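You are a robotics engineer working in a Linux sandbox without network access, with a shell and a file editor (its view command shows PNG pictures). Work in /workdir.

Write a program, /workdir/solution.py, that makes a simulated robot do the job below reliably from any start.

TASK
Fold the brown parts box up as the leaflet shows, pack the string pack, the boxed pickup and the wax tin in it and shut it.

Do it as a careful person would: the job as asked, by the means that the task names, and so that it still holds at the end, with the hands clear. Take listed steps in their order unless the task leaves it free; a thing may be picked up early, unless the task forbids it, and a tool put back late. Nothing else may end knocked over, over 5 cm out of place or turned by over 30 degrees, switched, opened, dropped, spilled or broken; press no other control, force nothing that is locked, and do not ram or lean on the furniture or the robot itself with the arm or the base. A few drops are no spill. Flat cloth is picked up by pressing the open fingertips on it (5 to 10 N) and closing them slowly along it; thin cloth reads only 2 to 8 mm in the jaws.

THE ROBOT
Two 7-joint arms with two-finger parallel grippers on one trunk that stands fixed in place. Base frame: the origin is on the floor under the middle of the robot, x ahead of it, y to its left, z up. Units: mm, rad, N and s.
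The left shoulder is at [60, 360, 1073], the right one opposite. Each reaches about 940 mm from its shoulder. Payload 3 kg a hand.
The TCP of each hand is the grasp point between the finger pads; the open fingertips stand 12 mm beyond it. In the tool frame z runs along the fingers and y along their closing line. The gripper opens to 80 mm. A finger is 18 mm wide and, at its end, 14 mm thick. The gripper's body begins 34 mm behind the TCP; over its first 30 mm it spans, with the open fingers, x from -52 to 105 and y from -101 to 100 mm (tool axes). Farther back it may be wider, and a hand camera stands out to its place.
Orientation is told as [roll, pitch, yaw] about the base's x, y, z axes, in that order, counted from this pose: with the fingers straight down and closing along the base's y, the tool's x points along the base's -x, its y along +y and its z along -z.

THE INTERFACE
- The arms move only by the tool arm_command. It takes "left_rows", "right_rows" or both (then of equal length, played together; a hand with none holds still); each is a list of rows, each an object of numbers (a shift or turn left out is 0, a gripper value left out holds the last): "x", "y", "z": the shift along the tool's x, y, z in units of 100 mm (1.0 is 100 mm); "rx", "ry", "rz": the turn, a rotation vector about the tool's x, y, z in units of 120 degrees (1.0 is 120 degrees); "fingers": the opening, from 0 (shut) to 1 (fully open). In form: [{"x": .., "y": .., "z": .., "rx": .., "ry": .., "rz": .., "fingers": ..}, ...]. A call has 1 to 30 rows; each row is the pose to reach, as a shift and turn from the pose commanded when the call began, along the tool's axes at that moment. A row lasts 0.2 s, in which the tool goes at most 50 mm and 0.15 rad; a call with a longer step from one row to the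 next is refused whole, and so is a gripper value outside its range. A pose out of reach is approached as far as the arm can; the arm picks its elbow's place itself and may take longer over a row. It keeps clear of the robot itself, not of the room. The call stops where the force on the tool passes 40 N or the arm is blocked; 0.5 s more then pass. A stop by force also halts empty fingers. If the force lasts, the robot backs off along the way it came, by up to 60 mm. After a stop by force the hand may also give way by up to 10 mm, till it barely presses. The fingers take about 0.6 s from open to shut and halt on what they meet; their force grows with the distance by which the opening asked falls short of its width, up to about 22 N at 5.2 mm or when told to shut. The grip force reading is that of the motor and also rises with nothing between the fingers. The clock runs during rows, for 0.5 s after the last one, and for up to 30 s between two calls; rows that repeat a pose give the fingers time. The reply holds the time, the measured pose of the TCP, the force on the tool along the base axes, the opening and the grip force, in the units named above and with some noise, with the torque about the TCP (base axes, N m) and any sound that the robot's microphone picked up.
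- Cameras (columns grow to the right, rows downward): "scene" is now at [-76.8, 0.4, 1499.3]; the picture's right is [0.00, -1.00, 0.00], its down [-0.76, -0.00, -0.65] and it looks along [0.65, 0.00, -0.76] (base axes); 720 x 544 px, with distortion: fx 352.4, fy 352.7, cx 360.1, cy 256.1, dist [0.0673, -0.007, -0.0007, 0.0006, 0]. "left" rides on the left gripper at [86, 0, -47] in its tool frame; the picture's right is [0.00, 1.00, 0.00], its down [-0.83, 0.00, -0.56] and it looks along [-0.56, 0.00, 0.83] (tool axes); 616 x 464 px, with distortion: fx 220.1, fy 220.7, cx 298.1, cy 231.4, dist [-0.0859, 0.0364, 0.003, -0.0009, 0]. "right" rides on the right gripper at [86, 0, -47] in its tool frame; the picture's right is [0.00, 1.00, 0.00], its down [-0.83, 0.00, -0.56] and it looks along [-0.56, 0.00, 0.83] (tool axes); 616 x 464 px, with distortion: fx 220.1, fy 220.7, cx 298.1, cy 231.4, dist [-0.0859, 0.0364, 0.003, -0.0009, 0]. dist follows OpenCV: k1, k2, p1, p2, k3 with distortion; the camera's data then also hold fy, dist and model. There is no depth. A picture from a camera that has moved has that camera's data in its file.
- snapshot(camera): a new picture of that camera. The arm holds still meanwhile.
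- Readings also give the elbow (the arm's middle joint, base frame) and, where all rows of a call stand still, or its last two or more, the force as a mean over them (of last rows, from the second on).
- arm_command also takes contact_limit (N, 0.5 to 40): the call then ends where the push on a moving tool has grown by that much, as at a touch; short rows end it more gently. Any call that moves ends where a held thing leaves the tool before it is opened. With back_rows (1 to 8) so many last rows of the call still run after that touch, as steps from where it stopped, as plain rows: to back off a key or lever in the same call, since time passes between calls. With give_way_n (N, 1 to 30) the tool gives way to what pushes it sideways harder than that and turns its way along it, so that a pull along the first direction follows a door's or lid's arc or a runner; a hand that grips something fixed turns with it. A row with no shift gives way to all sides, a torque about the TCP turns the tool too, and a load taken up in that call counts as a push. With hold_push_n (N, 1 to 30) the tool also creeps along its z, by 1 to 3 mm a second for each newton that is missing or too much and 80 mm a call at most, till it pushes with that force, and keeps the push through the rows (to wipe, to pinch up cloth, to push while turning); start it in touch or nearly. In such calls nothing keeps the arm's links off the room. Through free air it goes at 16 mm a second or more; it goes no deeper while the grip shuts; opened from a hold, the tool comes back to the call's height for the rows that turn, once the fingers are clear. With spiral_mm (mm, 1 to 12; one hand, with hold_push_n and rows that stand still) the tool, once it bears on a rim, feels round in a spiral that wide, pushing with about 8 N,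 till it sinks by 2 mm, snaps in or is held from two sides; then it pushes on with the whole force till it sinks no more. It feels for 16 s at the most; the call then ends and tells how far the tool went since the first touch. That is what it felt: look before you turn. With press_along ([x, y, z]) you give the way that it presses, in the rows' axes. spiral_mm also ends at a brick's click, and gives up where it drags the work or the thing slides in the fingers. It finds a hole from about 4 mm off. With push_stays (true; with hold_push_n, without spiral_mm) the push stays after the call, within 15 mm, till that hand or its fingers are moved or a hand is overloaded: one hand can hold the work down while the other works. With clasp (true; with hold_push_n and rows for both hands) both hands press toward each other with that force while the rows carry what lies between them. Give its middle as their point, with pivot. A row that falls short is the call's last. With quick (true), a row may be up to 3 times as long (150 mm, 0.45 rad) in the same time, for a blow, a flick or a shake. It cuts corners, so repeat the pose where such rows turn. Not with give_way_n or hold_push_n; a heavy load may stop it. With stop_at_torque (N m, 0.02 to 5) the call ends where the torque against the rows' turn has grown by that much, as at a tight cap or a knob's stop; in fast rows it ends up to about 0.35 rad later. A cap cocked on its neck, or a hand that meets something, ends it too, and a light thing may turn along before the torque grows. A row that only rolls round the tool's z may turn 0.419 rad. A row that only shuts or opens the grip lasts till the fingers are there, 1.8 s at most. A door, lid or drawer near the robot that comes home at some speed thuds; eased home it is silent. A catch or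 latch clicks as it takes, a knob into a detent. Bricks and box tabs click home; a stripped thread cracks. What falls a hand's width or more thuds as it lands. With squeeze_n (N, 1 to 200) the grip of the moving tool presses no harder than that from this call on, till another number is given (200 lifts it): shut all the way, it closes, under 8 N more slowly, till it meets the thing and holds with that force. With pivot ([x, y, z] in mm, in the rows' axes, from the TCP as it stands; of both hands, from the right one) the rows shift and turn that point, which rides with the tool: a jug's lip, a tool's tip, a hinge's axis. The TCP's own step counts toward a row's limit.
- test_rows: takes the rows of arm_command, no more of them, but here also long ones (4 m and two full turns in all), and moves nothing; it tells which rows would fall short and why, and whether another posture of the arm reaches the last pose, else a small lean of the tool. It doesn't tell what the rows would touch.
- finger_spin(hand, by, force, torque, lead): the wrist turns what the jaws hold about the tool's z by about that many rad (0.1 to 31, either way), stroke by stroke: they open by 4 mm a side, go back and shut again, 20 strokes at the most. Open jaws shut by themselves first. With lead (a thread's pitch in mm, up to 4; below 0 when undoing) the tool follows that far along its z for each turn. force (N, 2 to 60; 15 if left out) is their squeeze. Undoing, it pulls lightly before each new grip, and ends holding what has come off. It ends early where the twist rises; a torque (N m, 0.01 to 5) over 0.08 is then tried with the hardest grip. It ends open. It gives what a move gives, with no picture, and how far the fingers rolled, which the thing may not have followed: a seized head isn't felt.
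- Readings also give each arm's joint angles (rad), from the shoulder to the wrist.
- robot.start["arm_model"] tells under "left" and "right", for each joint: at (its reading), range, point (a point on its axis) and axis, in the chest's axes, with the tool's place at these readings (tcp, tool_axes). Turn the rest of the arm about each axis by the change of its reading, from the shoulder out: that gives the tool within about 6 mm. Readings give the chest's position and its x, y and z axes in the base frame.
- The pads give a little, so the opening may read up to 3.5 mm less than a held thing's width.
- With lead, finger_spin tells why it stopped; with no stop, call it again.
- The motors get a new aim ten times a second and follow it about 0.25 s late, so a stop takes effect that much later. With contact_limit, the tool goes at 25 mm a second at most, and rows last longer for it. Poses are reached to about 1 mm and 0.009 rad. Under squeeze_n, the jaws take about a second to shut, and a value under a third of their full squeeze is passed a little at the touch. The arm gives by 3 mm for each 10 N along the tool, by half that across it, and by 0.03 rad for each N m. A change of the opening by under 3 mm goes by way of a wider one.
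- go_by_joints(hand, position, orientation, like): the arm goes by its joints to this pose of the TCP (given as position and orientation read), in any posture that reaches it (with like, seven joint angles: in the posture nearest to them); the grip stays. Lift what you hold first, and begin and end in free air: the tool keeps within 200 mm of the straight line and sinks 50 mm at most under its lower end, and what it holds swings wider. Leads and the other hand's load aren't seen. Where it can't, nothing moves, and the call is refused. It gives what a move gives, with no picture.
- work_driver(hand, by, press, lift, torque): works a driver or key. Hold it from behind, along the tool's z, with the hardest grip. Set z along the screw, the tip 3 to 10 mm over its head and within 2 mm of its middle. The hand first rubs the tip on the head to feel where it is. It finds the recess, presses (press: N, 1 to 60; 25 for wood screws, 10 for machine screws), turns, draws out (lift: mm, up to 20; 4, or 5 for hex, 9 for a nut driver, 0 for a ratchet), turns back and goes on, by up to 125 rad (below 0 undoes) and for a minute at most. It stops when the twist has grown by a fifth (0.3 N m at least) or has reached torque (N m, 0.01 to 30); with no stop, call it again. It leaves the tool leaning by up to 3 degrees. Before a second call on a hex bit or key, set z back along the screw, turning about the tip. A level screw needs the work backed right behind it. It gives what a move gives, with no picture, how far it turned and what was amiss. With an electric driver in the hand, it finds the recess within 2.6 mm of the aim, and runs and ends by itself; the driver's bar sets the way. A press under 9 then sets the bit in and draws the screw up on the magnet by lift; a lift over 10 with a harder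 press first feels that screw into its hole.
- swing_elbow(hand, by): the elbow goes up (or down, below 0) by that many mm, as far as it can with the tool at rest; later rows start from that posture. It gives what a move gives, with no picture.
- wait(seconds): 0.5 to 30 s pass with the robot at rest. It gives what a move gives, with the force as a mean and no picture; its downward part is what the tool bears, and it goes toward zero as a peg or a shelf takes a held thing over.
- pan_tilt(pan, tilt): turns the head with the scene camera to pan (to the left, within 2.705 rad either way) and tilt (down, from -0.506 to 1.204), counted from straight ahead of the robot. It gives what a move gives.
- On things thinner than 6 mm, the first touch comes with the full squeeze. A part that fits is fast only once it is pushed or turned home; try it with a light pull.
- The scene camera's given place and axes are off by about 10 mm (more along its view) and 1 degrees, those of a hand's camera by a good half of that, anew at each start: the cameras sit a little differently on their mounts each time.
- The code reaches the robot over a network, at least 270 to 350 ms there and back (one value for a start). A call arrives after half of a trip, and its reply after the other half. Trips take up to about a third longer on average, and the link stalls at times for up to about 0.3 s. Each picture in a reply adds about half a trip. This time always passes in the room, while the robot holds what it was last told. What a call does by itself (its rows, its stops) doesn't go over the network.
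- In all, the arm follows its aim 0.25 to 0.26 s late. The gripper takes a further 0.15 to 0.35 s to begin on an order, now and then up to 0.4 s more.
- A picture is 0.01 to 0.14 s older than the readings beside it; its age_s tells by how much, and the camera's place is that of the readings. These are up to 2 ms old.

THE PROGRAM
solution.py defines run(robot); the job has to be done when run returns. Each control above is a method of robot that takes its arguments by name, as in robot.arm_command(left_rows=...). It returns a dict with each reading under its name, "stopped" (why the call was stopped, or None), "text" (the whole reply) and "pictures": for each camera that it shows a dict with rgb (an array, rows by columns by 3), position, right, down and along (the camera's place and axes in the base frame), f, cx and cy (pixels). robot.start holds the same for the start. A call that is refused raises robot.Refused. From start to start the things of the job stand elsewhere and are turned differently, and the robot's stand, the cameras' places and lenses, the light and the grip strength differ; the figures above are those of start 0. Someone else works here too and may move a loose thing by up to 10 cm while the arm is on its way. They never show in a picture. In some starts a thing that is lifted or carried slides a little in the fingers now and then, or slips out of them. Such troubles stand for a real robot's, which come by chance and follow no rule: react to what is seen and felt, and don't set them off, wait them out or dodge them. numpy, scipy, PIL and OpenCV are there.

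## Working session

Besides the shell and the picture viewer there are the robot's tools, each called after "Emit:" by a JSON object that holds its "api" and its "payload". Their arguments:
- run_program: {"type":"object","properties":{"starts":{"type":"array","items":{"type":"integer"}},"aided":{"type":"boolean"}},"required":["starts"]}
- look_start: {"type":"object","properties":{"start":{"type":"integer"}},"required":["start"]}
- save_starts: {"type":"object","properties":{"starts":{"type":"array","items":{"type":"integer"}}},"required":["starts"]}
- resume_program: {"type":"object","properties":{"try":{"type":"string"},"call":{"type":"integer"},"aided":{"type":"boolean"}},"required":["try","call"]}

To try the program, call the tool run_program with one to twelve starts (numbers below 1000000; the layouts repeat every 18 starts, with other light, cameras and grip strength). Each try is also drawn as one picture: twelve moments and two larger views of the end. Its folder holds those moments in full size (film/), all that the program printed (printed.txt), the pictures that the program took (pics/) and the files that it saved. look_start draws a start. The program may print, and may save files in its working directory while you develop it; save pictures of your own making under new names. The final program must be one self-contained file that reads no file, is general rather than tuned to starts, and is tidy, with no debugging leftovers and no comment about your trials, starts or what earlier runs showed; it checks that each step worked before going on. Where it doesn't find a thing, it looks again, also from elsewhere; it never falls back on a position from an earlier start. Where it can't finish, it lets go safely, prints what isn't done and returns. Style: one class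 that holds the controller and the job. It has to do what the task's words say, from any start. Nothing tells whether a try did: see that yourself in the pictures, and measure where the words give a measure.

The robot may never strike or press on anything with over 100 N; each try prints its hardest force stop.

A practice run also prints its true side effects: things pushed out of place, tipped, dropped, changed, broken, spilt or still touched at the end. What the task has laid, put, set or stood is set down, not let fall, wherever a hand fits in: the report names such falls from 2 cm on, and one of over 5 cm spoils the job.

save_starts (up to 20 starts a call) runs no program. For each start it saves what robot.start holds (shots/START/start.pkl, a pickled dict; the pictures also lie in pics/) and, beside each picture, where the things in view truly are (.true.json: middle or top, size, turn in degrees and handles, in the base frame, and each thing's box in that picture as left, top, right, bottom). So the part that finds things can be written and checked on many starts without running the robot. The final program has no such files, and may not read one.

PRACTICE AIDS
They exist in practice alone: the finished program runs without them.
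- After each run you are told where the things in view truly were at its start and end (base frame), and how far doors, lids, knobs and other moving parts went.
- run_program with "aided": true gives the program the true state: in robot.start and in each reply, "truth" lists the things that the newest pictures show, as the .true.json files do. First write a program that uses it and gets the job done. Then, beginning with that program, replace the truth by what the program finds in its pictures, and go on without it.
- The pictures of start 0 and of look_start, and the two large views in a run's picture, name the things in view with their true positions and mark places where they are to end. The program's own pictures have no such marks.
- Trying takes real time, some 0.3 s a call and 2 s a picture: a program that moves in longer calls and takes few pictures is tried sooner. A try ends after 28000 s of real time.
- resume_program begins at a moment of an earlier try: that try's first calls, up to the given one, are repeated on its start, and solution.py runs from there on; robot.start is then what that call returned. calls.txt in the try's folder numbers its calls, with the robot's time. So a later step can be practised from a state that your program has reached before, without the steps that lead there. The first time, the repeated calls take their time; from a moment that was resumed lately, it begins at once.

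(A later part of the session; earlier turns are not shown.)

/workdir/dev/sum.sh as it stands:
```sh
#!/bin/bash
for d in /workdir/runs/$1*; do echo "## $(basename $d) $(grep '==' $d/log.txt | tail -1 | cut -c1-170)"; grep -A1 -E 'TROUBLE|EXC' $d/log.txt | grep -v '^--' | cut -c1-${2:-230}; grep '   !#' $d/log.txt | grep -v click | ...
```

Emit:
{"api": "run_program", "payload": {"starts": [6,9,10,1,13,16], "aided": true}}

```text
start 6: the program ran to its end; ended at 1112 s after 552 calls; force stops 0; side effects: none; picture: runs/049_start6/film.png
truly, at the start (base frame, mm): brown parts box middle [476.0, -234.0, 741.0], turned 1.0 degrees; string pack middle [661.0, 96.0, 748.0], turned -91.0 degrees; brown parts box inside top [476.0, -232.0, 743.0], turned 1.0 degrees; boxed pickup middle [728.0, -88.0, 750.0], turned -92.0 degrees; wax tin middle [722.0, -277.0, 749.0], turned 73.0 degrees; brown parts box lid flap middle [471.0, 40.0, 741.0], turned to 0.0 degrees (shut 90.0, open 0.0); brown parts box front wall middle [477.0, -330.0, 741.0], turned to -0.0 degrees (shut 90.0, open 0.0); brown parts box wall top middle [478.0, -358.0, 741.0], turned to -0.0 degrees (shut 90.0, open 0.0); brown parts box inner wall middle [478.0, -385.0, 741.0], turned to -0.0 degrees (shut 90.0, open 0.0); brown parts box left front ear middle [371.0, -333.0, 741.0], turned to -0.0 degrees (shut 90.0, open 0.0); brown parts box lid middle [473.0, -46.0, 741.0], turned to -0.0 degrees (shut 90.0, open 0.0); brown parts box right front ear middle [583.0, -329.0, 741.0], turned to -0.0 degrees (shut 90.0, open 0.0); brown parts box right lid wing middle [568.0, -42.0, 741.0], turned to 0.0 degrees (shut 90.0, open 0.0); brown parts box left lid wing middle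 [377.0, -45.0, 741.0], turned to 0.0 degrees (shut 90.0, open 0.0); brown parts box left side middle [370.0, -235.0, 741.0], turned to -0.0 degrees (shut 90.0, open 0.0); brown parts box right side middle [582.0, -232.0, 741.0], turned to -0.0 degrees (shut 90.0, open 0.0)
truly, at the end (base frame, mm): brown parts box middle [473.0, 25.0, 741.0], turned 7.0 degrees; string pack middle [432.0, 27.0, 751.0], turned -83.0 degrees; brown parts box inside top [473.0, 27.0, 743.0], turned 7.0 degrees; boxed pickup middle [728.0, -88.0, 750.0], turned -92.0 degrees; wax tin middle [722.0, -277.0, 749.0], turned 73.0 degrees; brown parts box lid flap middle [444.0, 249.0, 862.0], turned to 50.8 degrees (shut 90.0, open 0.0); brown parts box lid middle [451.0, 192.0, 806.0], turned to -0.6 degrees (shut 90.0, open 0.0); brown parts box right lid wing middle [528.0, 194.0, 823.0], turned to 92.0 degrees (shut 90.0, open 0.0); brown parts box left lid wing middle [376.0, 174.0, 823.0], turned to 91.1 degrees (shut 90.0, open 0.0); pin block middle [718.0, 415.0, 749.0], turned -90.0 degrees; brown parts box back wall middle [461.0, 117.0, 755.0], turned to 34.0 degrees (shut 90.0, open 0.0); brown parts box right back ear middle [518.0, 100.0, 766.0], turned to 90.8 degrees (shut 90.0, open 0.0); brown parts box left back ear middle [411.0, 85.0, 766.0], turned to 91.4 degrees (shut 90.0, open 0.0); brown parts box wall top middle [482.0, -43.0, 791.0], turned to 90.3 degrees (shut 90.0, open 0.0); brown parts box front wall middle [482.0, -46.0, 766.0], turned to 89.4 degrees (shut 90.0, open 0.0); brown parts box inner wall middle [482.0, -39.0, 766.0], turned to 88.9 degrees (shut 90.0, open 0.0)
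truly, parts that move: brown parts box lid flap turns from 90 (shut) to 0 (open) degrees: 0 at the start, 0 to 94.2 on the way, 50.8 at the end; brown parts box front wall turns from 90 (shut) to 0 (open) degrees: -0 at the start, -0.2 to 92.8 on the way, 89.4 at the end; brown parts box wall top turns from 90 (shut) to 0 (open) degrees: -0 at the start, -0.2 to 91.5 on the way, 90.3 at the end; brown parts box inner wall turns from 90 (shut) to 0 (open) degrees: -0 at the start, -0 to 124 on the way, 88.9 at the end; brown parts box left front ear turns from 90 (shut) to 0 (open) degrees: -0 at the start, -8.8 to 144.3 on the way, 89.6 at the end; brown parts box lid turns from 90 (shut) to 0 (open) degrees: -0 at the start, -0.6 to 0.2 on the way, -0.6 at the end; brown parts box right front ear turns from 90 (shut) to 0 (open) degrees: -0 at the start, -8.6 to 143.8 on the way, 89.6 at the end; brown parts box right lid wing turns from 90 (shut) to 0 (open) degrees: 0 at the start, 0 to 165.8 on the way, 92 at the end
pack boxed pickup: the boxed pickup is no longer there
pack boxed pickup: the boxed pickup is no longer there
pack boxed pickup: the boxed pickup is no longer there
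pack boxed pickup: the boxed pickup is no longer there
FAILED pack_boxed_pickup

start 9: the program ran to its end; ended at 1397 s after 680 calls; force stops 0; side effects: none; picture: runs/049_start9/film.png
truly, at the start (base frame, mm): brown parts box middle [648.0, -5.0, 741.0], turned -6.0 degrees; string pack middle [860.0, 61.0, 748.0], turned -9.0 degrees; brown parts box inside top [648.0, -3.0, 743.0], turned -6.0 degrees; boxed pickup middle [864.0, -65.0, 750.0], turned -66.0 degrees; wax tin middle [746.0, -253.0, 749.0], turned -30.0 degrees; brown parts box lid middle [669.0, 181.0, 741.0], turned to -0.0 degrees (shut 90.0, open 0.0); brown parts box left lid wing middle [575.0, 195.0, 741.0], turned to 0.0 degrees (shut 90.0, open 0.0); brown parts box lid flap middle [679.0, 267.0, 741.0], turned to 0.0 degrees (shut 90.0, open 0.0); brown parts box back wall middle [659.0, 91.0, 741.0], turned to -0.0 degrees (shut 90.0, open 0.0); brown parts box left back ear middle [553.0, 102.0, 741.0], turned to 0.0 degrees (shut 90.0, open 0.0); brown parts box right lid wing middle [764.0, 174.0, 741.0], turned to 0.0 degrees (shut 90.0, open 0.0); brown parts box right back ear middle [764.0, 79.0, 741.0], turned to 0.0 degrees (shut 90.0, open 0.0); brown parts box inner wall middle [631.0, -155.0, 741.0], turned to 0.0 degrees (shut 90.0, open 0.0); brown parts box left front ear middle [532.0, -90.0, 741.0], turned to -0.0 degrees (shut 90.0, open 0.0); brown parts box left side middle [542.0, 7.0, 741.0], turned to -0.0 degrees (shut 90.0, open 0.0); brown parts box wall top middle [634.0, -128.0, 741.0], turned to -0.0 degrees (shut 90.0, open 0.0)
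truly, at the end (base frame, mm): brown parts box inside top [606.0, 16.0, 743.0], turned 7.0 degrees; brown parts box back wall middle [598.0, 86.0, 766.0], turned to 87.6 degrees (shut 90.0, open 0.0); brown parts box wall top middle [615.0, -54.0, 791.0], turned to 89.8 degrees (shut 90.0, open 0.0); brown parts box front wall middle [615.0, -57.0, 766.0], turned to 89.4 degrees (shut 90.0, open 0.0); brown parts box inner wall middle [614.0, -50.0, 766.0], turned to 89.4 degrees (shut 90.0, open 0.0); brown parts box left lid wing middle [529.0, 9.0, 769.0], turned to 90.1 degrees (shut 90.0, open 0.0); brown parts box lid middle [605.0, 21.0, 788.0], turned to 94.8 degrees (shut 90.0, open 0.0); brown parts box left side middle [525.0, 4.0, 766.0], turned to 89.6 degrees (shut 90.0, open 0.0)
truly, parts that move: brown parts box lid turns from 90 (shut) to 0 (open) degrees: -0 at the start, -0.5 to 94.8 on the way, 94.8 at the end; brown parts box left lid wing turns from 90 (shut) to 0 (open) degrees: 0 at the start, 0 to 163.3 on the way, 90.1 at the end; brown parts box lid flap turns from 90 (shut) to 0 (open) degrees: 0 at the start, 0 to 111.9 on the way, 84.9 at the end; brown parts box back wall turns from 90 (shut) to 0 (open) degrees: -0 at the start, -0.8 to 90.6 on the way, 87.6 at the end; brown parts box left back ear turns from 90 (shut) to 0 (open) degrees: 0 at the start, -7.1 to 168.3 on the way, 89.5 at the end; brown parts box right lid wing turns from 90 (shut) to 0 (open) degrees: 0 at the start, 0 to 165.9 on the way, 91.8 at the end; brown parts box right back ear turns from 90 (shut) to 0 (open) degrees: 0 at the start, -10 to 166.7 on the way, 89.5 at the end; brown parts box inner wall turns from 90 (shut) to 0 (open) degrees: 0 at the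 start, 0 to 123.8 on the way, 89.4 at the end
pack boxed pickup: the boxed pickup is out of reach

start 10: the program ran to its end; ended at 1407 s after 671 calls; force stops 0; side effects: none; picture: runs/049_start10/film.png
truly, at the start (base frame, mm): brown parts box middle [611.0, -101.0, 741.0], turned -13.0 degrees; string pack middle [829.0, 139.0, 748.0], turned 106.0 degrees; brown parts box inside top [612.0, -99.0, 743.0], turned -13.0 degrees; boxed pickup middle [834.0, 6.0, 750.0], turned 26.0 degrees; wax tin middle [800.0, -181.0, 749.0], turned 155.0 degrees; brown parts box inner wall middle [578.0, -249.0, 741.0], turned to 0.0 degrees (shut 90.0, open 0.0); brown parts box wall top middle [584.0, -222.0, 741.0], turned to -0.0 degrees (shut 90.0, open 0.0); brown parts box front wall middle [590.0, -195.0, 741.0], turned to -0.0 degrees (shut 90.0, open 0.0); brown parts box left front ear middle [487.0, -173.0, 741.0], turned to -0.0 degrees (shut 90.0, open 0.0); brown parts box left lid wing middle [560.0, 106.0, 741.0], turned to 0.0 degrees (shut 90.0, open 0.0); brown parts box lid flap middle [671.0, 166.0, 741.0], turned to 0.0 degrees (shut 90.0, open 0.0); brown parts box left side middle [508.0, -78.0, 741.0], turned to -0.0 degrees (shut 90.0, open 0.0); brown parts box right front ear middle [694.0, -219.0, 741.0], turned to -0.0 degrees (shut 90.0, open 0.0); brown parts box lid middle [652.0, 82.0, 741.0], turned to 0.0 degrees (shut 90.0, open 0.0); brown parts box left back ear middle [529.0, 16.0, 741.0], turned to 0.0 degrees (shut 90.0, open 0.0); brown parts box right side middle [715.0, -124.0, 741.0], turned to -0.0 degrees (shut 90.0, open 0.0)
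truly, at the end (base frame, mm): brown parts box inside top [612.0, 6.0, 743.0], turned 6.0 degrees; brown parts box back wall middle [604.0, 77.0, 766.0], turned to 87.6 degrees (shut 90.0, open 0.0); brown parts box wall top middle [619.0, -64.0, 791.0], turned to 90.0 degrees (shut 90.0, open 0.0); brown parts box front wall middle [620.0, -67.0, 766.0], turned to 89.4 degrees (shut 90.0, open 0.0); brown parts box inner wall middle [619.0, -60.0, 766.0], turned to 89.2 degrees (shut 90.0, open 0.0); brown parts box left side middle [531.0, -4.0, 766.0], turned to 89.7 degrees (shut 90.0, open 0.0); brown parts box left lid wing middle [535.0, 1.0, 769.0], turned to 91.4 degrees (shut 90.0, open 0.0)
truly, parts that move: brown parts box inner wall turns from 90 (shut) to 0 (open) degrees: 0 at the start, 0 to 124.7 on the way, 89.2 at the end; brown parts box wall top turns from 90 (shut) to 0 (open) degrees: -0 at the start, -0.2 to 91.4 on the way, 90 at the end; brown parts box front wall turns from 90 (shut) to 0 (open) degrees: -0 at the start, -0.2 to 90.6 on the way, 89.4 at the end; brown parts box left front ear turns from 90 (shut) to 0 (open) degrees: -0 at the start, -9.3 to 147.1 on the way, 89.6 at the end; brown parts box left lid wing turns from 90 (shut) to 0 (open) degrees: 0 at the start, 0 to 164.9 on the way, 91.4 at the end; brown parts box lid flap turns from 90 (shut) to 0 (open) degrees: 0 at the start, 0 to 117 on the way, 84.7 at the end; brown parts box left side turns from 90 (shut) to 0 (open) degrees: -0 at the start, -0 to 139.2 on the way, 89.7 at the end; brown parts box right front ear turns from 90 (shut) to 0 (open) degrees: -0 at the start, -9.9 to 142.3 on the way, 89.6 at the end

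start 1: the program ran to its end; ended at 1367 s after 665 calls; force stops 1, the hardest at 42 N; side effects: none; picture: runs/049_start1/film.png
truly, at the start (base frame, mm): brown parts box middle [636.0, 81.0, 741.0], turned 18.0 degrees; string pack middle [791.0, 226.0, 748.0], turned 87.0 degrees; brown parts box inside top [635.0, 83.0, 743.0], turned 18.0 degrees; boxed pickup middle [859.0, 36.0, 750.0], turned 156.0 degrees; wax tin middle [734.0, -168.0, 749.0], turned -171.0 degrees; brown parts box left lid wing middle [487.0, 234.0, 741.0], turned to 0.0 degrees (shut 90.0, open 0.0); brown parts box lid middle [579.0, 260.0, 741.0], turned to -0.0 degrees (shut 90.0, open 0.0); brown parts box lid flap middle [553.0, 342.0, 741.0], turned to 0.0 degrees (shut 90.0, open 0.0); brown parts box left back ear middle [506.0, 140.0, 741.0], turned to 0.0 degrees (shut 90.0, open 0.0); brown parts box back wall middle [606.0, 173.0, 741.0], turned to -0.0 degrees (shut 90.0, open 0.0); brown parts box right lid wing middle [669.0, 291.0, 741.0], turned to 0.0 degrees (shut 90.0, open 0.0); brown parts box inner wall middle [681.0, -63.0, 741.0], turned to 0.0 degrees (shut 90.0, open 0.0); brown parts box right back ear middle [708.0, 204.0, 741.0], turned to 0.0 degrees (shut 90.0, open 0.0); brown parts box left front ear middle [564.0, -44.0, 741.0], turned to -0.0 degrees (shut 90.0, open 0.0); brown parts box left side middle [534.0, 49.0, 741.0], turned to -0.0 degrees (shut 90.0, open 0.0); brown parts box wall top middle [673.0, -37.0, 741.0], turned to -0.0 degrees (shut 90.0, open 0.0)
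truly, at the end (base frame, mm): brown parts box middle [610.0, -13.0, 741.0], turned 5.0 degrees; brown parts box inside top [610.0, -11.0, 743.0], turned 5.0 degrees; brown parts box wall top middle [616.0, -81.0, 791.0], turned to 89.9 degrees (shut 90.0, open 0.0); brown parts box front wall middle [616.0, -84.0, 766.0], turned to 89.4 degrees (shut 90.0, open 0.0); brown parts box inner wall middle [615.0, -77.0, 766.0], turned to 89.2 degrees (shut 90.0, open 0.0); brown parts box back wall middle [605.0, 60.0, 766.0], turned to 87.6 degrees (shut 90.0, open 0.0); brown parts box left side middle [529.0, -19.0, 766.0], turned to 89.7 degrees (shut 90.0, open 0.0); brown parts box left lid wing middle [534.0, -14.0, 769.0], turned to 91.7 degrees (shut 90.0, open 0.0)
truly, parts that move: brown parts box left lid wing turns from 90 (shut) to 0 (open) degrees: 0 at the start, 0 to 166.5 on the way, 91.7 at the end; brown parts box lid turns from 90 (shut) to 0 (open) degrees: -0 at the start, -0.5 to 95 on the way, 95 at the end; brown parts box lid flap turns from 90 (shut) to 0 (open) degrees: 0 at the start, 0 to 119.2 on the way, 84.7 at the end; brown parts box left back ear turns from 90 (shut) to 0 (open) degrees: 0 at the start, -10 to 166.4 on the way, 89.5 at the end; brown parts box back wall turns from 90 (shut) to 0 (open) degrees: -0 at the start, -0.8 to 90.5 on the way, 87.6 at the end; brown parts box right lid wing turns from 90 (shut) to 0 (open) degrees: 0 at the start, 0 to 165.9 on the way, 91.3 at the end; brown parts box inner wall turns from 90 (shut) to 0 (open) degrees: 0 at the start, 0 to 124.9 on the way, 89.2 at the end; brown parts box right back ear turns from 90 (shut) to 0 (open) degrees: 0 at the start, -9.1 to 165.2 on the way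, 89.5 at the end
shut: stopped in row 6 (left hand): the force on the tool passed its limit at 42 N (the readings are from after the stop); the commanded pose is now the measured one

start 13: the program ran to its end; ended at 1246 s after 607 calls; force stops 0; side effects: none; picture: runs/049_start13/film.png
truly, at the start (base frame, mm): brown parts box middle [543.0, 172.0, 741.0], turned 26.0 degrees; string pack middle [714.0, 337.0, 748.0], turned -127.0 degrees; brown parts box inside top [542.0, 174.0, 743.0], turned 26.0 degrees; boxed pickup middle [763.0, 147.0, 750.0], turned 163.0 degrees; wax tin middle [766.0, -9.0, 749.0], turned 51.0 degrees; brown parts box lid middle [461.0, 341.0, 741.0], turned to -0.0 degrees (shut 90.0, open 0.0); brown parts box right lid wing middle [546.0, 385.0, 741.0], turned to 0.0 degrees (shut 90.0, open 0.0); brown parts box lid flap middle [423.0, 418.0, 741.0], turned to 0.0 degrees (shut 90.0, open 0.0); brown parts box back wall middle [501.0, 259.0, 741.0], turned to -0.0 degrees (shut 90.0, open 0.0); brown parts box left lid wing middle [374.0, 302.0, 741.0], turned to 0.0 degrees (shut 90.0, open 0.0); brown parts box right back ear middle [596.0, 305.0, 741.0], turned to 0.0 degrees (shut 90.0, open 0.0); brown parts box left back ear middle [406.0, 212.0, 741.0], turned to 0.0 degrees (shut 90.0, open 0.0); brown parts box left front ear middle [490.0, 38.0, 741.0], turned to -0.0 degrees (shut 90.0, open 0.0); brown parts box right side middle [638.0, 219.0, 741.0], turned to -0.0 degrees (shut 90.0, open 0.0); brown parts box left side middle [447.0, 126.0, 741.0], turned to -0.0 degrees (shut 90.0, open 0.0); brown parts box wall top middle [597.0, 61.0, 741.0], turned to -0.0 degrees (shut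 90.0, open 0.0)
truly, at the end (base frame, mm): brown parts box middle [559.0, 13.0, 741.0], turned 10.0 degrees; brown parts box inside top [559.0, 14.0, 743.0], turned 10.0 degrees; brown parts box back wall middle [546.0, 84.0, 766.0], turned to 88.2 degrees (shut 90.0, open 0.0); brown parts box wall top middle [571.0, -55.0, 791.0], turned to 90.4 degrees (shut 90.0, open 0.0); brown parts box front wall middle [572.0, -58.0, 766.0], turned to 89.4 degrees (shut 90.0, open 0.0); brown parts box inner wall middle [571.0, -51.0, 766.0], turned to 88.7 degrees (shut 90.0, open 0.0); brown parts box lid middle [558.0, 19.0, 788.0], turned to 94.2 degrees (shut 90.0, open 0.0); brown parts box left lid wing middle [483.0, 3.0, 769.0], turned to 91.9 degrees (shut 90.0, open 0.0); brown parts box left side middle [479.0, -2.0, 766.0], turned to 89.6 degrees (shut 90.0, open 0.0)
truly, parts that move: brown parts box lid turns from 90 (shut) to 0 (open) degrees: -0 at the start, -0.6 to 94.2 on the way, 94.2 at the end; brown parts box right lid wing turns from 90 (shut) to 0 (open) degrees: 0 at the start, 0 to 165.2 on the way, 91.3 at the end; brown parts box lid flap turns from 90 (shut) to 0 (open) degrees: 0 at the start, 0 to 116.2 on the way, 85.6 at the end; brown parts box back wall turns from 90 (shut) to 0 (open) degrees: -0 at the start, -1 to 90.5 on the way, 88.2 at the end; brown parts box left lid wing turns from 90 (shut) to 0 (open) degrees: 0 at the start, 0 to 166 on the way, 91.9 at the end; brown parts box right back ear turns from 90 (shut) to 0 (open) degrees: 0 at the start, -8.1 to 165.1 on the way, 89.5 at the end; brown parts box left back ear turns from 90 (shut) to 0 (open) degrees: 0 at the start, -12.5 to 167.2 on the way, 90.2 at the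 end; brown parts box left front ear turns from 90 (shut) to 0 (open) degrees: -0 at the start, -12.5 to 143.6 on the way, 89.6 at the end

start 16: the program ran to its end; ended at 1526 s after 754 calls; force stops 0; side effects: none; picture: runs/049_start16/film.png
truly, at the start (base frame, mm): brown parts box middle [569.0, 88.0, 741.0], turned 12.0 degrees; string pack middle [779.0, 165.0, 748.0], turned 140.0 degrees; brown parts box inside top [568.0, 90.0, 743.0], turned 12.0 degrees; boxed pickup middle [754.0, -140.0, 750.0], turned -78.0 degrees; wax tin middle [842.0, -53.0, 749.0], turned 150.0 degrees; brown parts box inner wall middle [600.0, -60.0, 741.0], turned to 0.0 degrees (shut 90.0, open 0.0); brown parts box left front ear middle [485.0, -29.0, 741.0], turned to -0.0 degrees (shut 90.0, open 0.0); brown parts box wall top middle [594.0, -34.0, 741.0], turned to -0.0 degrees (shut 90.0, open 0.0); brown parts box front wall middle [588.0, -6.0, 741.0], turned to -0.0 degrees (shut 90.0, open 0.0); brown parts box back wall middle [549.0, 182.0, 741.0], turned to -0.0 degrees (shut 90.0, open 0.0); brown parts box lid middle [531.0, 271.0, 741.0], turned to 0.0 degrees (shut 90.0, open 0.0); brown parts box left back ear middle [445.0, 160.0, 741.0], turned to 0.0 degrees (shut 90.0, open 0.0); brown parts box left lid wing middle [436.0, 255.0, 741.0], turned to 0.0 degrees (shut 90.0, open 0.0); brown parts box right back ear middle [653.0, 203.0, 741.0], turned to 0.0 degrees (shut 90.0, open 0.0); brown parts box right lid wing middle [623.0, 294.0, 741.0], turned to 0.0 degrees (shut 90.0, open 0.0); brown parts box lid flap middle [513.0, 356.0, 741.0], turned to 0.0 degrees (shut 90.0, open 0.0)
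truly, at the end (base frame, mm): brown parts box inside top [598.0, 24.0, 743.0], turned 9.0 degrees; brown parts box back wall middle [587.0, 94.0, 766.0], turned to 87.6 degrees (shut 90.0, open 0.0); brown parts box wall top middle [608.0, -45.0, 791.0], turned to 89.7 degrees (shut 90.0, open 0.0); brown parts box front wall middle [609.0, -48.0, 766.0], turned to 89.4 degrees (shut 90.0, open 0.0); brown parts box lid middle [597.0, 30.0, 788.0], turned to 94.7 degrees (shut 90.0, open 0.0); brown parts box left lid wing middle [521.0, 15.0, 769.0], turned to 89.1 degrees (shut 90.0, open 0.0); brown parts box inner wall middle [608.0, -41.0, 766.0], turned to 89.5 degrees (shut 90.0, open 0.0); brown parts box left side middle [517.0, 10.0, 766.0], turned to 89.6 degrees (shut 90.0, open 0.0)
truly, parts that move: brown parts box inner wall turns from 90 (shut) to 0 (open) degrees: 0 at the start, 0 to 125.1 on the way, 89.5 at the end; brown parts box left front ear turns from 90 (shut) to 0 (open) degrees: -0 at the start, -9.9 to 144.7 on the way, 89.6 at the end; brown parts box wall top turns from 90 (shut) to 0 (open) degrees: -0 at the start, -0.2 to 91.4 on the way, 89.7 at the end; brown parts box front wall turns from 90 (shut) to 0 (open) degrees: -0 at the start, -0.2 to 92.6 on the way, 89.4 at the end; brown parts box back wall turns from 90 (shut) to 0 (open) degrees: -0 at the start, -1 to 90.6 on the way, 87.6 at the end; brown parts box lid turns from 90 (shut) to 0 (open) degrees: 0 at the start, -0.5 to 94.7 on the way, 94.7 at the end; brown parts box left back ear turns from 90 (shut) to 0 (open) degrees: 0 at the start, -9.8 to 167.9 on the way, 89.5 at the end; brown parts box left lid wing turns from 90 (shut) to 0 (open) degrees: 0 at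 the start, -0.1 to 161.7 on the way, 89.1 at the end
fold near wing: the near wing does not come off the table
shut: the flap does not go in
```

```bash
cd /workdir; dev/sum.sh 049 200 3
```

```text
## 049_start1 #665 == shut t=1366 real=1177 J=0.32l4 box[-0.5 -0.0]y0.2 Ns=90 Fs=89 NBe=90 FBe=90 F=89 T=90 I=89 B=88 Nw=92 Fl=85 
TROUBLE RuntimeError('stopped in row 6 (left hand): the force on the tool passed its limit at 42 N (the readings are from after  ['shut:1286', 'move:265', 'play:233']
#610 at L[3 37 65] F[-0 0 1] g80 R[1 -138 68] F[-0 -1 -1] g0 box[0.8 -11.5]y-1.8 Ns=89 Fs=89 NBe=92 FBe=90 F=89 T=90 I=89 B=90 Lid=74 Nw=92 Fw=92 Fl=63 
   !#610 stopped in row 6 (left hand): the force on the tool passed its limit at 42 N (the readings are from after the stop); the 
## 049_start10 #671 == shut t=1407 real=1214 J=0.31l4 box[-0.2 0.4]y-0.2 Ns=90 Fs=89 NBe=90 FBe=90 F=89 T=90 I=89 B=88 Nw=91 Fl=85 
   !#305 stopped in row 4 (right hand): the held thing left the tool; the commanded pose is now the measured one
## 049_start13 #607 == shut t=1246 real=1090 J=0.32l4 box[-1.1 -2.4]y0.0 Ns=90 Fs=89 NBe=90 FBe=90 F=89 T=90 I=89 B=88 Lid=94 Nw=92 Fl=86 
## 049_start16 #754 == shut t=1525 real=1323 J=0.32l4 box[0.3 1.5]y-0.3 Ns=90 Fs=89 NBe=90 FBe=90 F=89 T=90 I=90 B=88 Lid=95 Nw=89 Fl=85 
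TROUBLE RuntimeError('the near wing does not come off the table') ['fold_near_wing:926', 'fold_flat_panel:710', 'lift_edge:682']
#370 at L[54 230 7] F[-2 -0 24] g0 R[-130 218 42] F[0 -0 -0] g0 box[-1.1 0.3]y-0.1 Ns=89 Fs=89 NFe=90 FFe=90 NBe=92 FBe=92 B=-0 Lid=0 Nw=0 Fw=2 Fl=0 
TROUBLE RuntimeError('the flap does not go in') ['shut:1285', 'tuck_flap:1279']
#699 at L[-0 40 53] F[-0 1 2] g76 R[-1 -135 70] F[-1 1 1] g0 box[0.2 -3.8]y-0.3 Ns=89 Fs=89 NBe=92 FBe=92 F=89 T=90 I=89 B=90 Lid=75 Nw=90 Fw=91 Fl=45 
## 049_start6 #495 == pack_string_pack t=1015 real=890 J=0.31r4 box[-0.9 0.0]y0.4 Ns=89 Fs=89 NBe=91 FBe=91 T=90 B=34 Lid=-1 Nw=91 Fw=92 Fl=51 
TROUBLE RuntimeError('the boxed pickup is no longer there') ['pack_boxed_pickup:1201', 'pack:1189', 'fetch:1168', 'take:1046']
#501 at L[24 377 199] F[-1 0 1] g0 R[237 -149 90] F[-0 -0 -0] g80 box[-0.9 0.0]y0.4 Fs=89 FFe=90 FBe=91 F=89 T=90 I=89 Lid=-1 Nw=91 Fw=92 Fl=51 
TROUBLE RuntimeError('the boxed pickup is no longer there') ['pack_boxed_pickup:1201', 'pack:1189', 'fetch:1168', 'take:1046']
#517 at L[22 376 200] F[-0 1 -0] g0 R[239 -147 100] F[0 -0 0] g79 box[-0.2 0.8]y0.5 Fs=89 FBe=91 F=89 T=90 I=89 Lid=-1 Nw=91 Fw=92 Fl=51 
TROUBLE RuntimeError('the boxed pickup is no longer there') ['pack_boxed_pickup:1201', 'pack:1189', 'fetch:1168', 'take:1046']
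#533 at L[23 376 200] F[-1 1 -0] g0 R[238 -145 98] F[-0 0 -0] g80 box[0.1 0.6]y0.5 Fs=89 FBe=91 F=89 T=90 I=89 Lid=-1 Nw=91 Fw=92 Fl=51 
TROUBLE RuntimeError('the boxed pickup is no longer there') ['pack_boxed_pickup:1201', 'pack:1189', 'fetch:1168', 'take:1046']
#549 at L[22 376 200] F[1 -1 0] g0 R[242 -145 98] F[0 -0 -0] g80 box[0.1 0.7]y0.5 Fs=89 FBe=91 F=89 T=90 I=89 Lid=-1 Nw=91 Fw=92 Fl=51 
## 049_start9 #680 == shut t=1397 real=1240 J=0.31l4 box[0.8 -1.2]y0.3 Ns=90 Fs=89 NBe=90 FBe=90 F=89 T=90 I=89 B=88 Lid=95 Nw=90 Fl=85 
TROUBLE RuntimeError('the boxed pickup is out of reach') ['pack_boxed_pickup:1201', 'pack:1189', 'fetch:1168', 'take:1039', 'choose_grip:1035']
#532 at L[-101 384 200] F[-0 -0 -0] g0 R[-213 -411 198] F[-1 1 0] g0 box[0.8 -0.9]y0.0 Ns=89 Fs=89 NBe=92 FBe=91 F=89 T=90 B=34 Lid=-0 Nw=90 Fw=92 Fl=49 
```

```bash
cd /workdir; ls; ls src dev; wc -l src/*
```

```text
dev
pics
runs
shots
solution.py
src
start0
dev:
base0.py
base1.py
cal.py
cal2.py
cam.py
col.py
ev2.py
ev3.py
evi.py
exp.py
items.py
mk.py
mk.sh
model.py
mont.py
off.py
py
sub.py
sum.sh
t1.py
top.py
wrap.py

src:
p0_head.py
p1_motion.py
p2_vision.py
p3_fold.py
p4_pack.py
p5_shut.py
p9_job.py
  115 src/p0_head.py
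  213 src/p1_motion.py
  310 src/p2_vision.py
  327 src/p3_fold.py
  240 src/p4_pack.py
   87 src/p5_shut.py
   58 src/p9_job.py
 1350 total
```

```bash
cd /workdir; cat src/p0_head.py src/p1_motion.py
```

```text
"""Folds the brown parts box, packs three things into it and shuts it.

Points are given in the box frame unless said otherwise: origin on the table under the middle of the
box floor, u across the blank (away from the robot), v along it towards the lid, z up; mm and degrees.
A hand's attitude is (yaw, lean towards u, lean towards v); its point is the middle of its fingertips.
"""
from itertools import product

import cv2
import numpy as np
from scipy.spatial.transform import Rotation


def vec(*values):
    return np.array(values, float)


def sin(angle):
    return np.sin(np.radians(angle))


def cos(angle):
    return np.cos(np.radians(angle))


def turn(rotation_vector):
    return cv2.Rodrigues(np.radians(np.asarray(rotation_vector, float)))[0]


def wrap(angle, middle=0.0, period=360.0):
    return (angle - middle + period / 2) % period - period / 2 + middle


def mirrored(half):
    return half + [(-u, v) for u, v in reversed(half)]


UP = vec(0, 0, 1)
ACROSS = vec(1, 0, 0)
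ALONG = vec(0, 1, 0)
HANDS = {'left': 1, 'right': -1}
SIDES = {'near': -1, 'far': 1}
FINGERS_DOWN = np.diag([-1.0, 1.0, -1.0])
TIP = 12.4            # fingertips beyond the TCP
FINGER_WIDE = 8.5     # half the width of a fingertip
FINGER_THICK = 13.5
BODY = vec(*[(x, y * side, -46) for x, y in ((-52, 25), (-31, 101), (31, 101), (105, 25)) for side in (-1, 1)])
CARD = 3.0
BENCH_HEIGHT = 740.0  # first guess, refined by sight and touch
CELL = 2.5            # grid of the table maps
FIXED = {('box', key): 1e-3 for key in ('x', 'y', 'yaw')}

# Panel: parent, direction from its crease to its free edge, place of the crease that way, flat outline.
PANELS = {
    'floor': (None, None, None, mirrored([(81.5, -71.7), (81.5, 71.8)])),
    'front wall': ('floor', -ALONG, 71.7, mirrored([(83, -71.7), (83, -120.5)])),
    'wall top': ('front wall', -ALONG, 120.5, mirrored([(83, -120.5), (83, -127.4)])),
    'inner wall': ('wall top', -ALONG, 127.4, mirrored([(79, -127.4), (76, -174)])),
    'back wall': ('floor', ALONG, 71.8, mirrored([(83, 71.8), (83, 120.7)])),
    'lid': ('back wall', ALONG, 120.7, mirrored([(78.5, 120.7), (78.5, 253.5)])),
    'flap': ('lid', ALONG, 253.5, mirrored([(73, 253.5), (60.5, 294)])),
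}
for _side, _sign in SIDES.items():
    for _name, _parent, _way, _crease, _outline in (
            ('side', 'floor', _sign * ACROSS, 81.5, [(81.5, -68.3), (131, -68.3), (131, 68.3), (81.5, 68.3)]),
            ('front ear', _side + ' side', -ALONG, 68.3, [(84.5, -68.3), (84.5, -127.5), (119, -127.5), (129, -107), (129, -68.3)]),
            ('back ear', _side + ' side', ALONG, 68.3, [(84.5, 68.3), (84.5, 125.5), (119, 125.5), (129, 105), (129, 68.3)]),
            ('wing', 'lid', _sign * ACROSS, 77, [(77, 126), (88, 130), (103, 145), (118, 172), (118, 232), (77, 247)]),
            ('tab', 'inner wall', -ALONG, 174, [(26, -174), (28, -177), (61, -177), (63, -174)])):
        PANELS[f'{_side} {_name}'] = (_parent, _way, _crease, [(_sign * u, v) for u, v in _outline])

# Item: length, width, height.
ITEMS = {'string pack': (92, 54, 17), 'boxed pickup': (80, 46, 21), 'wax tin': (50, 50, 19)}
# Item in the box: its turn, where it is set down, where it ends.
BERTHS = {'string pack': (90, (-20, 6), (-43, 6)), 'boxed pickup': (0, (30, 13), (30, 40)),
          'wax tin': (-55, (28, -21), (28, -21))}


def tool_axes(attitude):
    yaw, towards_u, towards_v = attitude
    return turn([-towards_v, towards_u, 0]) @ turn(yaw * UP) @ FINGERS_DOWN


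def attitude_of(axes, hand):
    back = -axes[:, 2]
    level = max(np.hypot(*back[:2]), 1e-9)
    lean = np.degrees(np.arctan2(level, back[2])) * back[:2] / level
    upright = turn([-lean[1], lean[0], 0]).T @ axes @ FINGERS_DOWN
    return vec(wrap(np.degrees(np.arctan2(upright[1, 0], upright[0, 0])), -60 * HANDS[hand]), *lean)


def corner(attitude, way, opening=0):
    """Offset from the middle of the fingertips to their part that lies farthest along `way`."""
    x, y, _ = tool_axes(attitude).T
    return (x * FINGER_WIDE * np.clip(20 * x @ way, -1, 1)
            + y * (FINGER_THICK + opening / 2) * np.clip(20 * y @ way, -1, 1))


class BoxPacker:
    def __init__(self, robot):
        self.robot = robot
        self.arms = robot.start['arm_model']
        self.reply = robot.start
        self.clicks = 0
        self.rolled_before = False
        self.failed_grips = []
        self.aim = {}
        self.bench_colour = {}
        self.state = {'table': BENCH_HEIGHT, 'edge bias': 0.0}
        self.state.update({panel: 0.0 for panel in PANELS})
        self.state.update({(camera, i): 0.0 for camera in (*HANDS, 'scene') for i in range(6)})
        self.state.update({(thing, key): 0.0 for thing in ('box', *ITEMS) for key in ('x', 'y', 'z', 'yaw')})
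        for hand in HANDS:
            self.sync(hand)

    # ---------------------------------------------------------------- frames and readings

    def frame(self, thing='box', state=None):
        """Origin and axes of a thing in the base frame."""
        state = state or self.state
        origin = vec(state[thing, 'x'], state[thing, 'y'], state['table'] + state[thing, 'z'])
        return origin, turn(state[thing, 'yaw'] * UP)

    def to_box(self, base_point):
        origin, axes = self.frame()
        return axes.T @ (base_point - origin)

    def pose(self, point, attitude):
        """TCP position and axes in the base frame."""
        origin, axes = self.frame()
        tool = axes @ tool_axes(attitude)
        return origin + axes @ point - TIP * tool[:, 2], tool

    def measured(self, hand):
        axes = Rotation.from_euler('xyz', self.reply[hand + '_orientation']).as_matrix() @ FINGERS_DOWN
        return vec(*self.reply[hand + '_position']), axes

    def tip(self, hand):
        position, axes = self.measured(hand)
        return self.to_box(position + TIP * axes[:, 2])

    def aimed_tip(self, hand):
        position, axes = self.aim[hand]
        return self.to_box(position + TIP * axes[:, 2])

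    def attitude(self, hand):
        return attitude_of(self.frame()[1].T @ self.aim[hand][1], hand)

    def force(self, hand):
        return self.frame()[1].T @ self.reply[hand + '_contact_force']

    def opening(self, hand):
        return self.reply[hand + '_grip_width']

    def sync(self, hand):
        """Takes the aim from the readings, allowing for what the arm gives under load."""
        position, axes = self.measured(hand)
        load = axes.T @ self.reply[hand + '_contact_force']
        self.aim[hand] = position - axes @ (load * [0.15, 0.15, 0.3]), axes

    # ---------------------------------------------------------------- arm model

    def forward(self, hand, joints):
        arm = self.arms[hand]
        rotation, shift = np.array(self.reply['chest axes']).T, vec(*self.reply['chest position'])
        points, axes = [], []
        for axis, point, change in zip(np.array(arm['axis']), np.array(arm['point']), joints - arm['at']):
            points.append(rotation @ point + shift)
            axes.append(rotation @ axis)
            joint = turn(np.degrees(change) * axis)
            shift = shift + rotation @ (point - joint @ point)
            rotation = rotation @ joint
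        position = rotation @ arm['tcp'] + shift
        jacobian = np.r_[np.cross(axes, position - points).T / 300, np.transpose(axes)]
        return position, rotation @ np.transpose(arm['tool_axes']), jacobian

    def inverse(self, hand, position, axes, elbow=0.4):
        """Joint angles for a pose with the elbow held outwards, and whether they reach it with ease."""
        joints = vec(0, 0.3, elbow, 2.1, 0, 0.8, 0)
        begin, begin_axes, _ = self.forward(hand, joints)
        first, last = attitude_of(begin_axes, hand), attitude_of(axes, hand)
        for part in np.minimum(np.arange(20) / 10, 1):
            now, now_axes, jacobian = self.forward(hand, joints)
            jacobian[:, 2] = 0
            twist = Rotation.from_matrix(tool_axes(first + (last - first) * part) @ now_axes.T).as_rotvec()
            error = np.r_[(begin + (position - begin) * part - now) / 300, twist]
            joints += jacobian.T @ np.linalg.solve(jacobian @ jacobian.T + 1e-3 * np.eye(6), error)
        return joints, np.linalg.norm(error) < 0.005 and self.joint_room(hand, joints) > 0.09 and joints[3] > 0.7

    def joint_room(self, hand, joints):
        low, high = np.transpose(self.arms[hand]['range'])
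        return np.minimum(joints - low, high - joints).min()

    def settle_elbow(self, hand, elbow):
        position, axes = self.aim[hand]
        joints, fine = self.inverse(hand, position, axes, elbow)
        if not fine or np.abs(joints - self.reply[hand + '_joint angles']).max() < 0.3:
            return
        orientation = Rotation.from_matrix(axes @ FINGERS_DOWN).as_euler('xyz')
        try:
            self.reply = self.robot.go_by_joints(hand=hand, position=position.tolist(),
                                                 orientation=orientation.tolist(), like=joints.tolist())
        except self.robot.Refused:
            return
        if self.reply['stopped']:
            self.sync(hand)
            raise RuntimeError(self.reply['stopped'])

    # ---------------------------------------------------------------- moves

    def play(self, hand, poses, press_along=None, hard=False, **options):
        """Sends [(position, axes, opening), ...]. Returns whether a touch ended it early.

        The robot's own stop by force is a trouble, unless the work is hard and may well set it off.
        """
        while poses:
            rows = self.rows(hand, poses[:30])
            count = len(rows)
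            if press_along is not None:
                options['press_along'] = (self.aim[hand][1].T @ self.frame()[1] @ press_along).tolist()
            self.reply = self.robot.arm_command(**{f'{hand}_rows': rows}, **options)
            stopped, text = self.reply['stopped'] or '', self.reply['text']
            self.clicks += sum(line.count('click') for line in text.splitlines() if 'heard' in line)
            short = 'out of reach' in text
            self.aim[hand] = poses[count - 1][:2]
            if stopped or short or 'hold_push_n' in options:
                self.sync(hand)
            if 'held thing left' in stopped:
                count = int(np.argmin([np.linalg.norm(pose[0] - self.aim[hand][0]) for pose in poses[:count]]))
            elif 'changed by as much' in stopped or hard and 'passed its limit' in stopped:
                return True
            elif stopped or short:
                raise RuntimeError(stopped or 'a pose is out of reach')
            poses = poses[count:]
        return False

    def rows(self, hand, poses):
        start, start_axes = self.aim[hand]
        rows = []
        for position, axes, opening in poses:
            twist = Rotation.from_matrix(start_axes.T @ axes).as_rotvec(degrees=True)
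            if np.linalg.norm(twist) > 115:
                break
            values = np.r_[start_axes.T @ (position - start) / 100, twist / 120]
            rows.append(dict(zip(('x', 'y', 'z', 'rx', 'ry', 'rz'), values.tolist())))
            if opening is not None:
                rows[-1]['fingers'] = float(np.clip(opening / 80, 0, 1))
        return rows

    def move(self, hand, *waypoints, grip=None, step=45, rest=0, **options):
        """Moves through waypoints: each a point or (point, attitude) or (point, attitude, opening)."""
        point, attitude, poses = self.aimed_tip(hand), self.attitude(hand), []
        for waypoint in waypoints:
            waypoint = waypoint if isinstance(waypoint, tuple) else (waypoint,)
            shift = waypoint[0] - point
            swing = waypoint[1] - attitude if len(waypoint) > 1 else 0 * attitude
            new_grip = waypoint[2] if len(waypoint) > 2 else grip
            grip = new_grip if grip is None else grip
            angle = abs(swing[0]) + np.linalg.norm(swing[1:])
            count = max(1, int(np.ceil(max(np.linalg.norm(shift) / step, angle / 8))))
            for part in np.arange(1, count + 1) / count:
                opening = None if grip is None else grip + (new_grip - grip) * part
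                poses.append((*self.pose(point + shift * part, attitude + swing * part), opening))
            point, attitude, grip = point + shift, attitude + swing, new_grip
        return self.play(hand, poses + poses[-1:] * rest, **options)

    def shift(self, hand, by, **options):
        return self.move(hand, self.aimed_tip(hand) + by, **options)

    def stay(self, hand, rows, **options):
        return self.shift(hand, 0 * UP, rest=rows, **options)

    def move_exactly(self, hand, point, attitude=None, **options):
        """Moves, then takes out the error that the arm was left with."""
        attitude = self.attitude(hand) if attitude is None else attitude
        if self.move(hand, (point, attitude), rest=1, **options):
            raise RuntimeError('something is in the way')
        self.aim[hand] = self.measured(hand)
        self.move(hand, (point, attitude), rest=1)

    def hover(self, hand, point, attitude, height=110, grip=0, elbow=0.4):
        """Goes up, then across to above a point."""
        rise = height - self.aimed_tip(hand)[2]
        if rise > 2:
            self.shift(hand, rise * UP)
        self.move(hand, (vec(point[0], point[1], height), attitude), grip=grip, rest=1)
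        self.settle_elbow(hand, elbow)
        self.aim[hand] = self.measured(hand)

    def reach(self, hand, point, attitude, **options):
        """Goes over a point and feels its way down to it."""
        self.hover(hand, point, attitude, **options)
        self.move_exactly(hand, point, contact_limit=8, step=5)

    def park(self, hand, yaw=None, height=200, grip=0):
        """Takes a hand out to its own side, where it can turn freely."""
        spot = self.to_box(vec(450, 400 * HANDS[hand], 0))
        self.shift(hand, max(0, height - 80 - self.aimed_tip(hand)[2]) * UP)
        spot[2] = height
        halfway = (spot + self.aimed_tip(hand)) / 2
        self.move(hand, halfway, (spot, (self.attitude(hand)[0] if yaw is None else yaw, 0, 0)), grip=grip)
        self.settle_elbow(hand, 0.4)

    def touch(self, hand, lowest, force=3):
        """Lowers the hand till it meets something, and tells where."""
        point = self.aimed_tip(hand)
        if not self.move(hand, vec(point[0], point[1], lowest), contact_limit=force, step=2):
            raise RuntimeError('nothing was felt under the fingers')
        return self.tip(hand)

    def unwind(self, hand):
        """Frees a wrist that has run into its stops: shoulder and elbow lift it, then the arm takes a new posture."""
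        joints, poses = vec(*self.reply[hand + '_joint angles']), []
        self.aim[hand] = self.forward(hand, joints)[:2]
        for _ in range(int(220 - self.tip(hand)[2]) // 15):
            joints[:4] += np.linalg.pinv(self.forward(hand, joints)[2][:3, :4]) @ UP * 15 / 300
            poses.append((*self.forward(hand, joints)[:2], None))
        self.play(hand, poses)
        self.aim[hand] = self.pose(self.tip(hand), (0, 0, 0))
        self.settle_elbow(hand, 0.4)
        self.sync(hand)

    def let_go(self, hand):
        self.sync(hand)
        if self.opening(hand) > 0.5 and self.reply[hand + '_gripper_force'] > 4:
            self.stay(hand, 5, grip=self.opening(hand) + 10, squeeze_n=200)
        self.shift(hand, 15 * UP, step=5)
```

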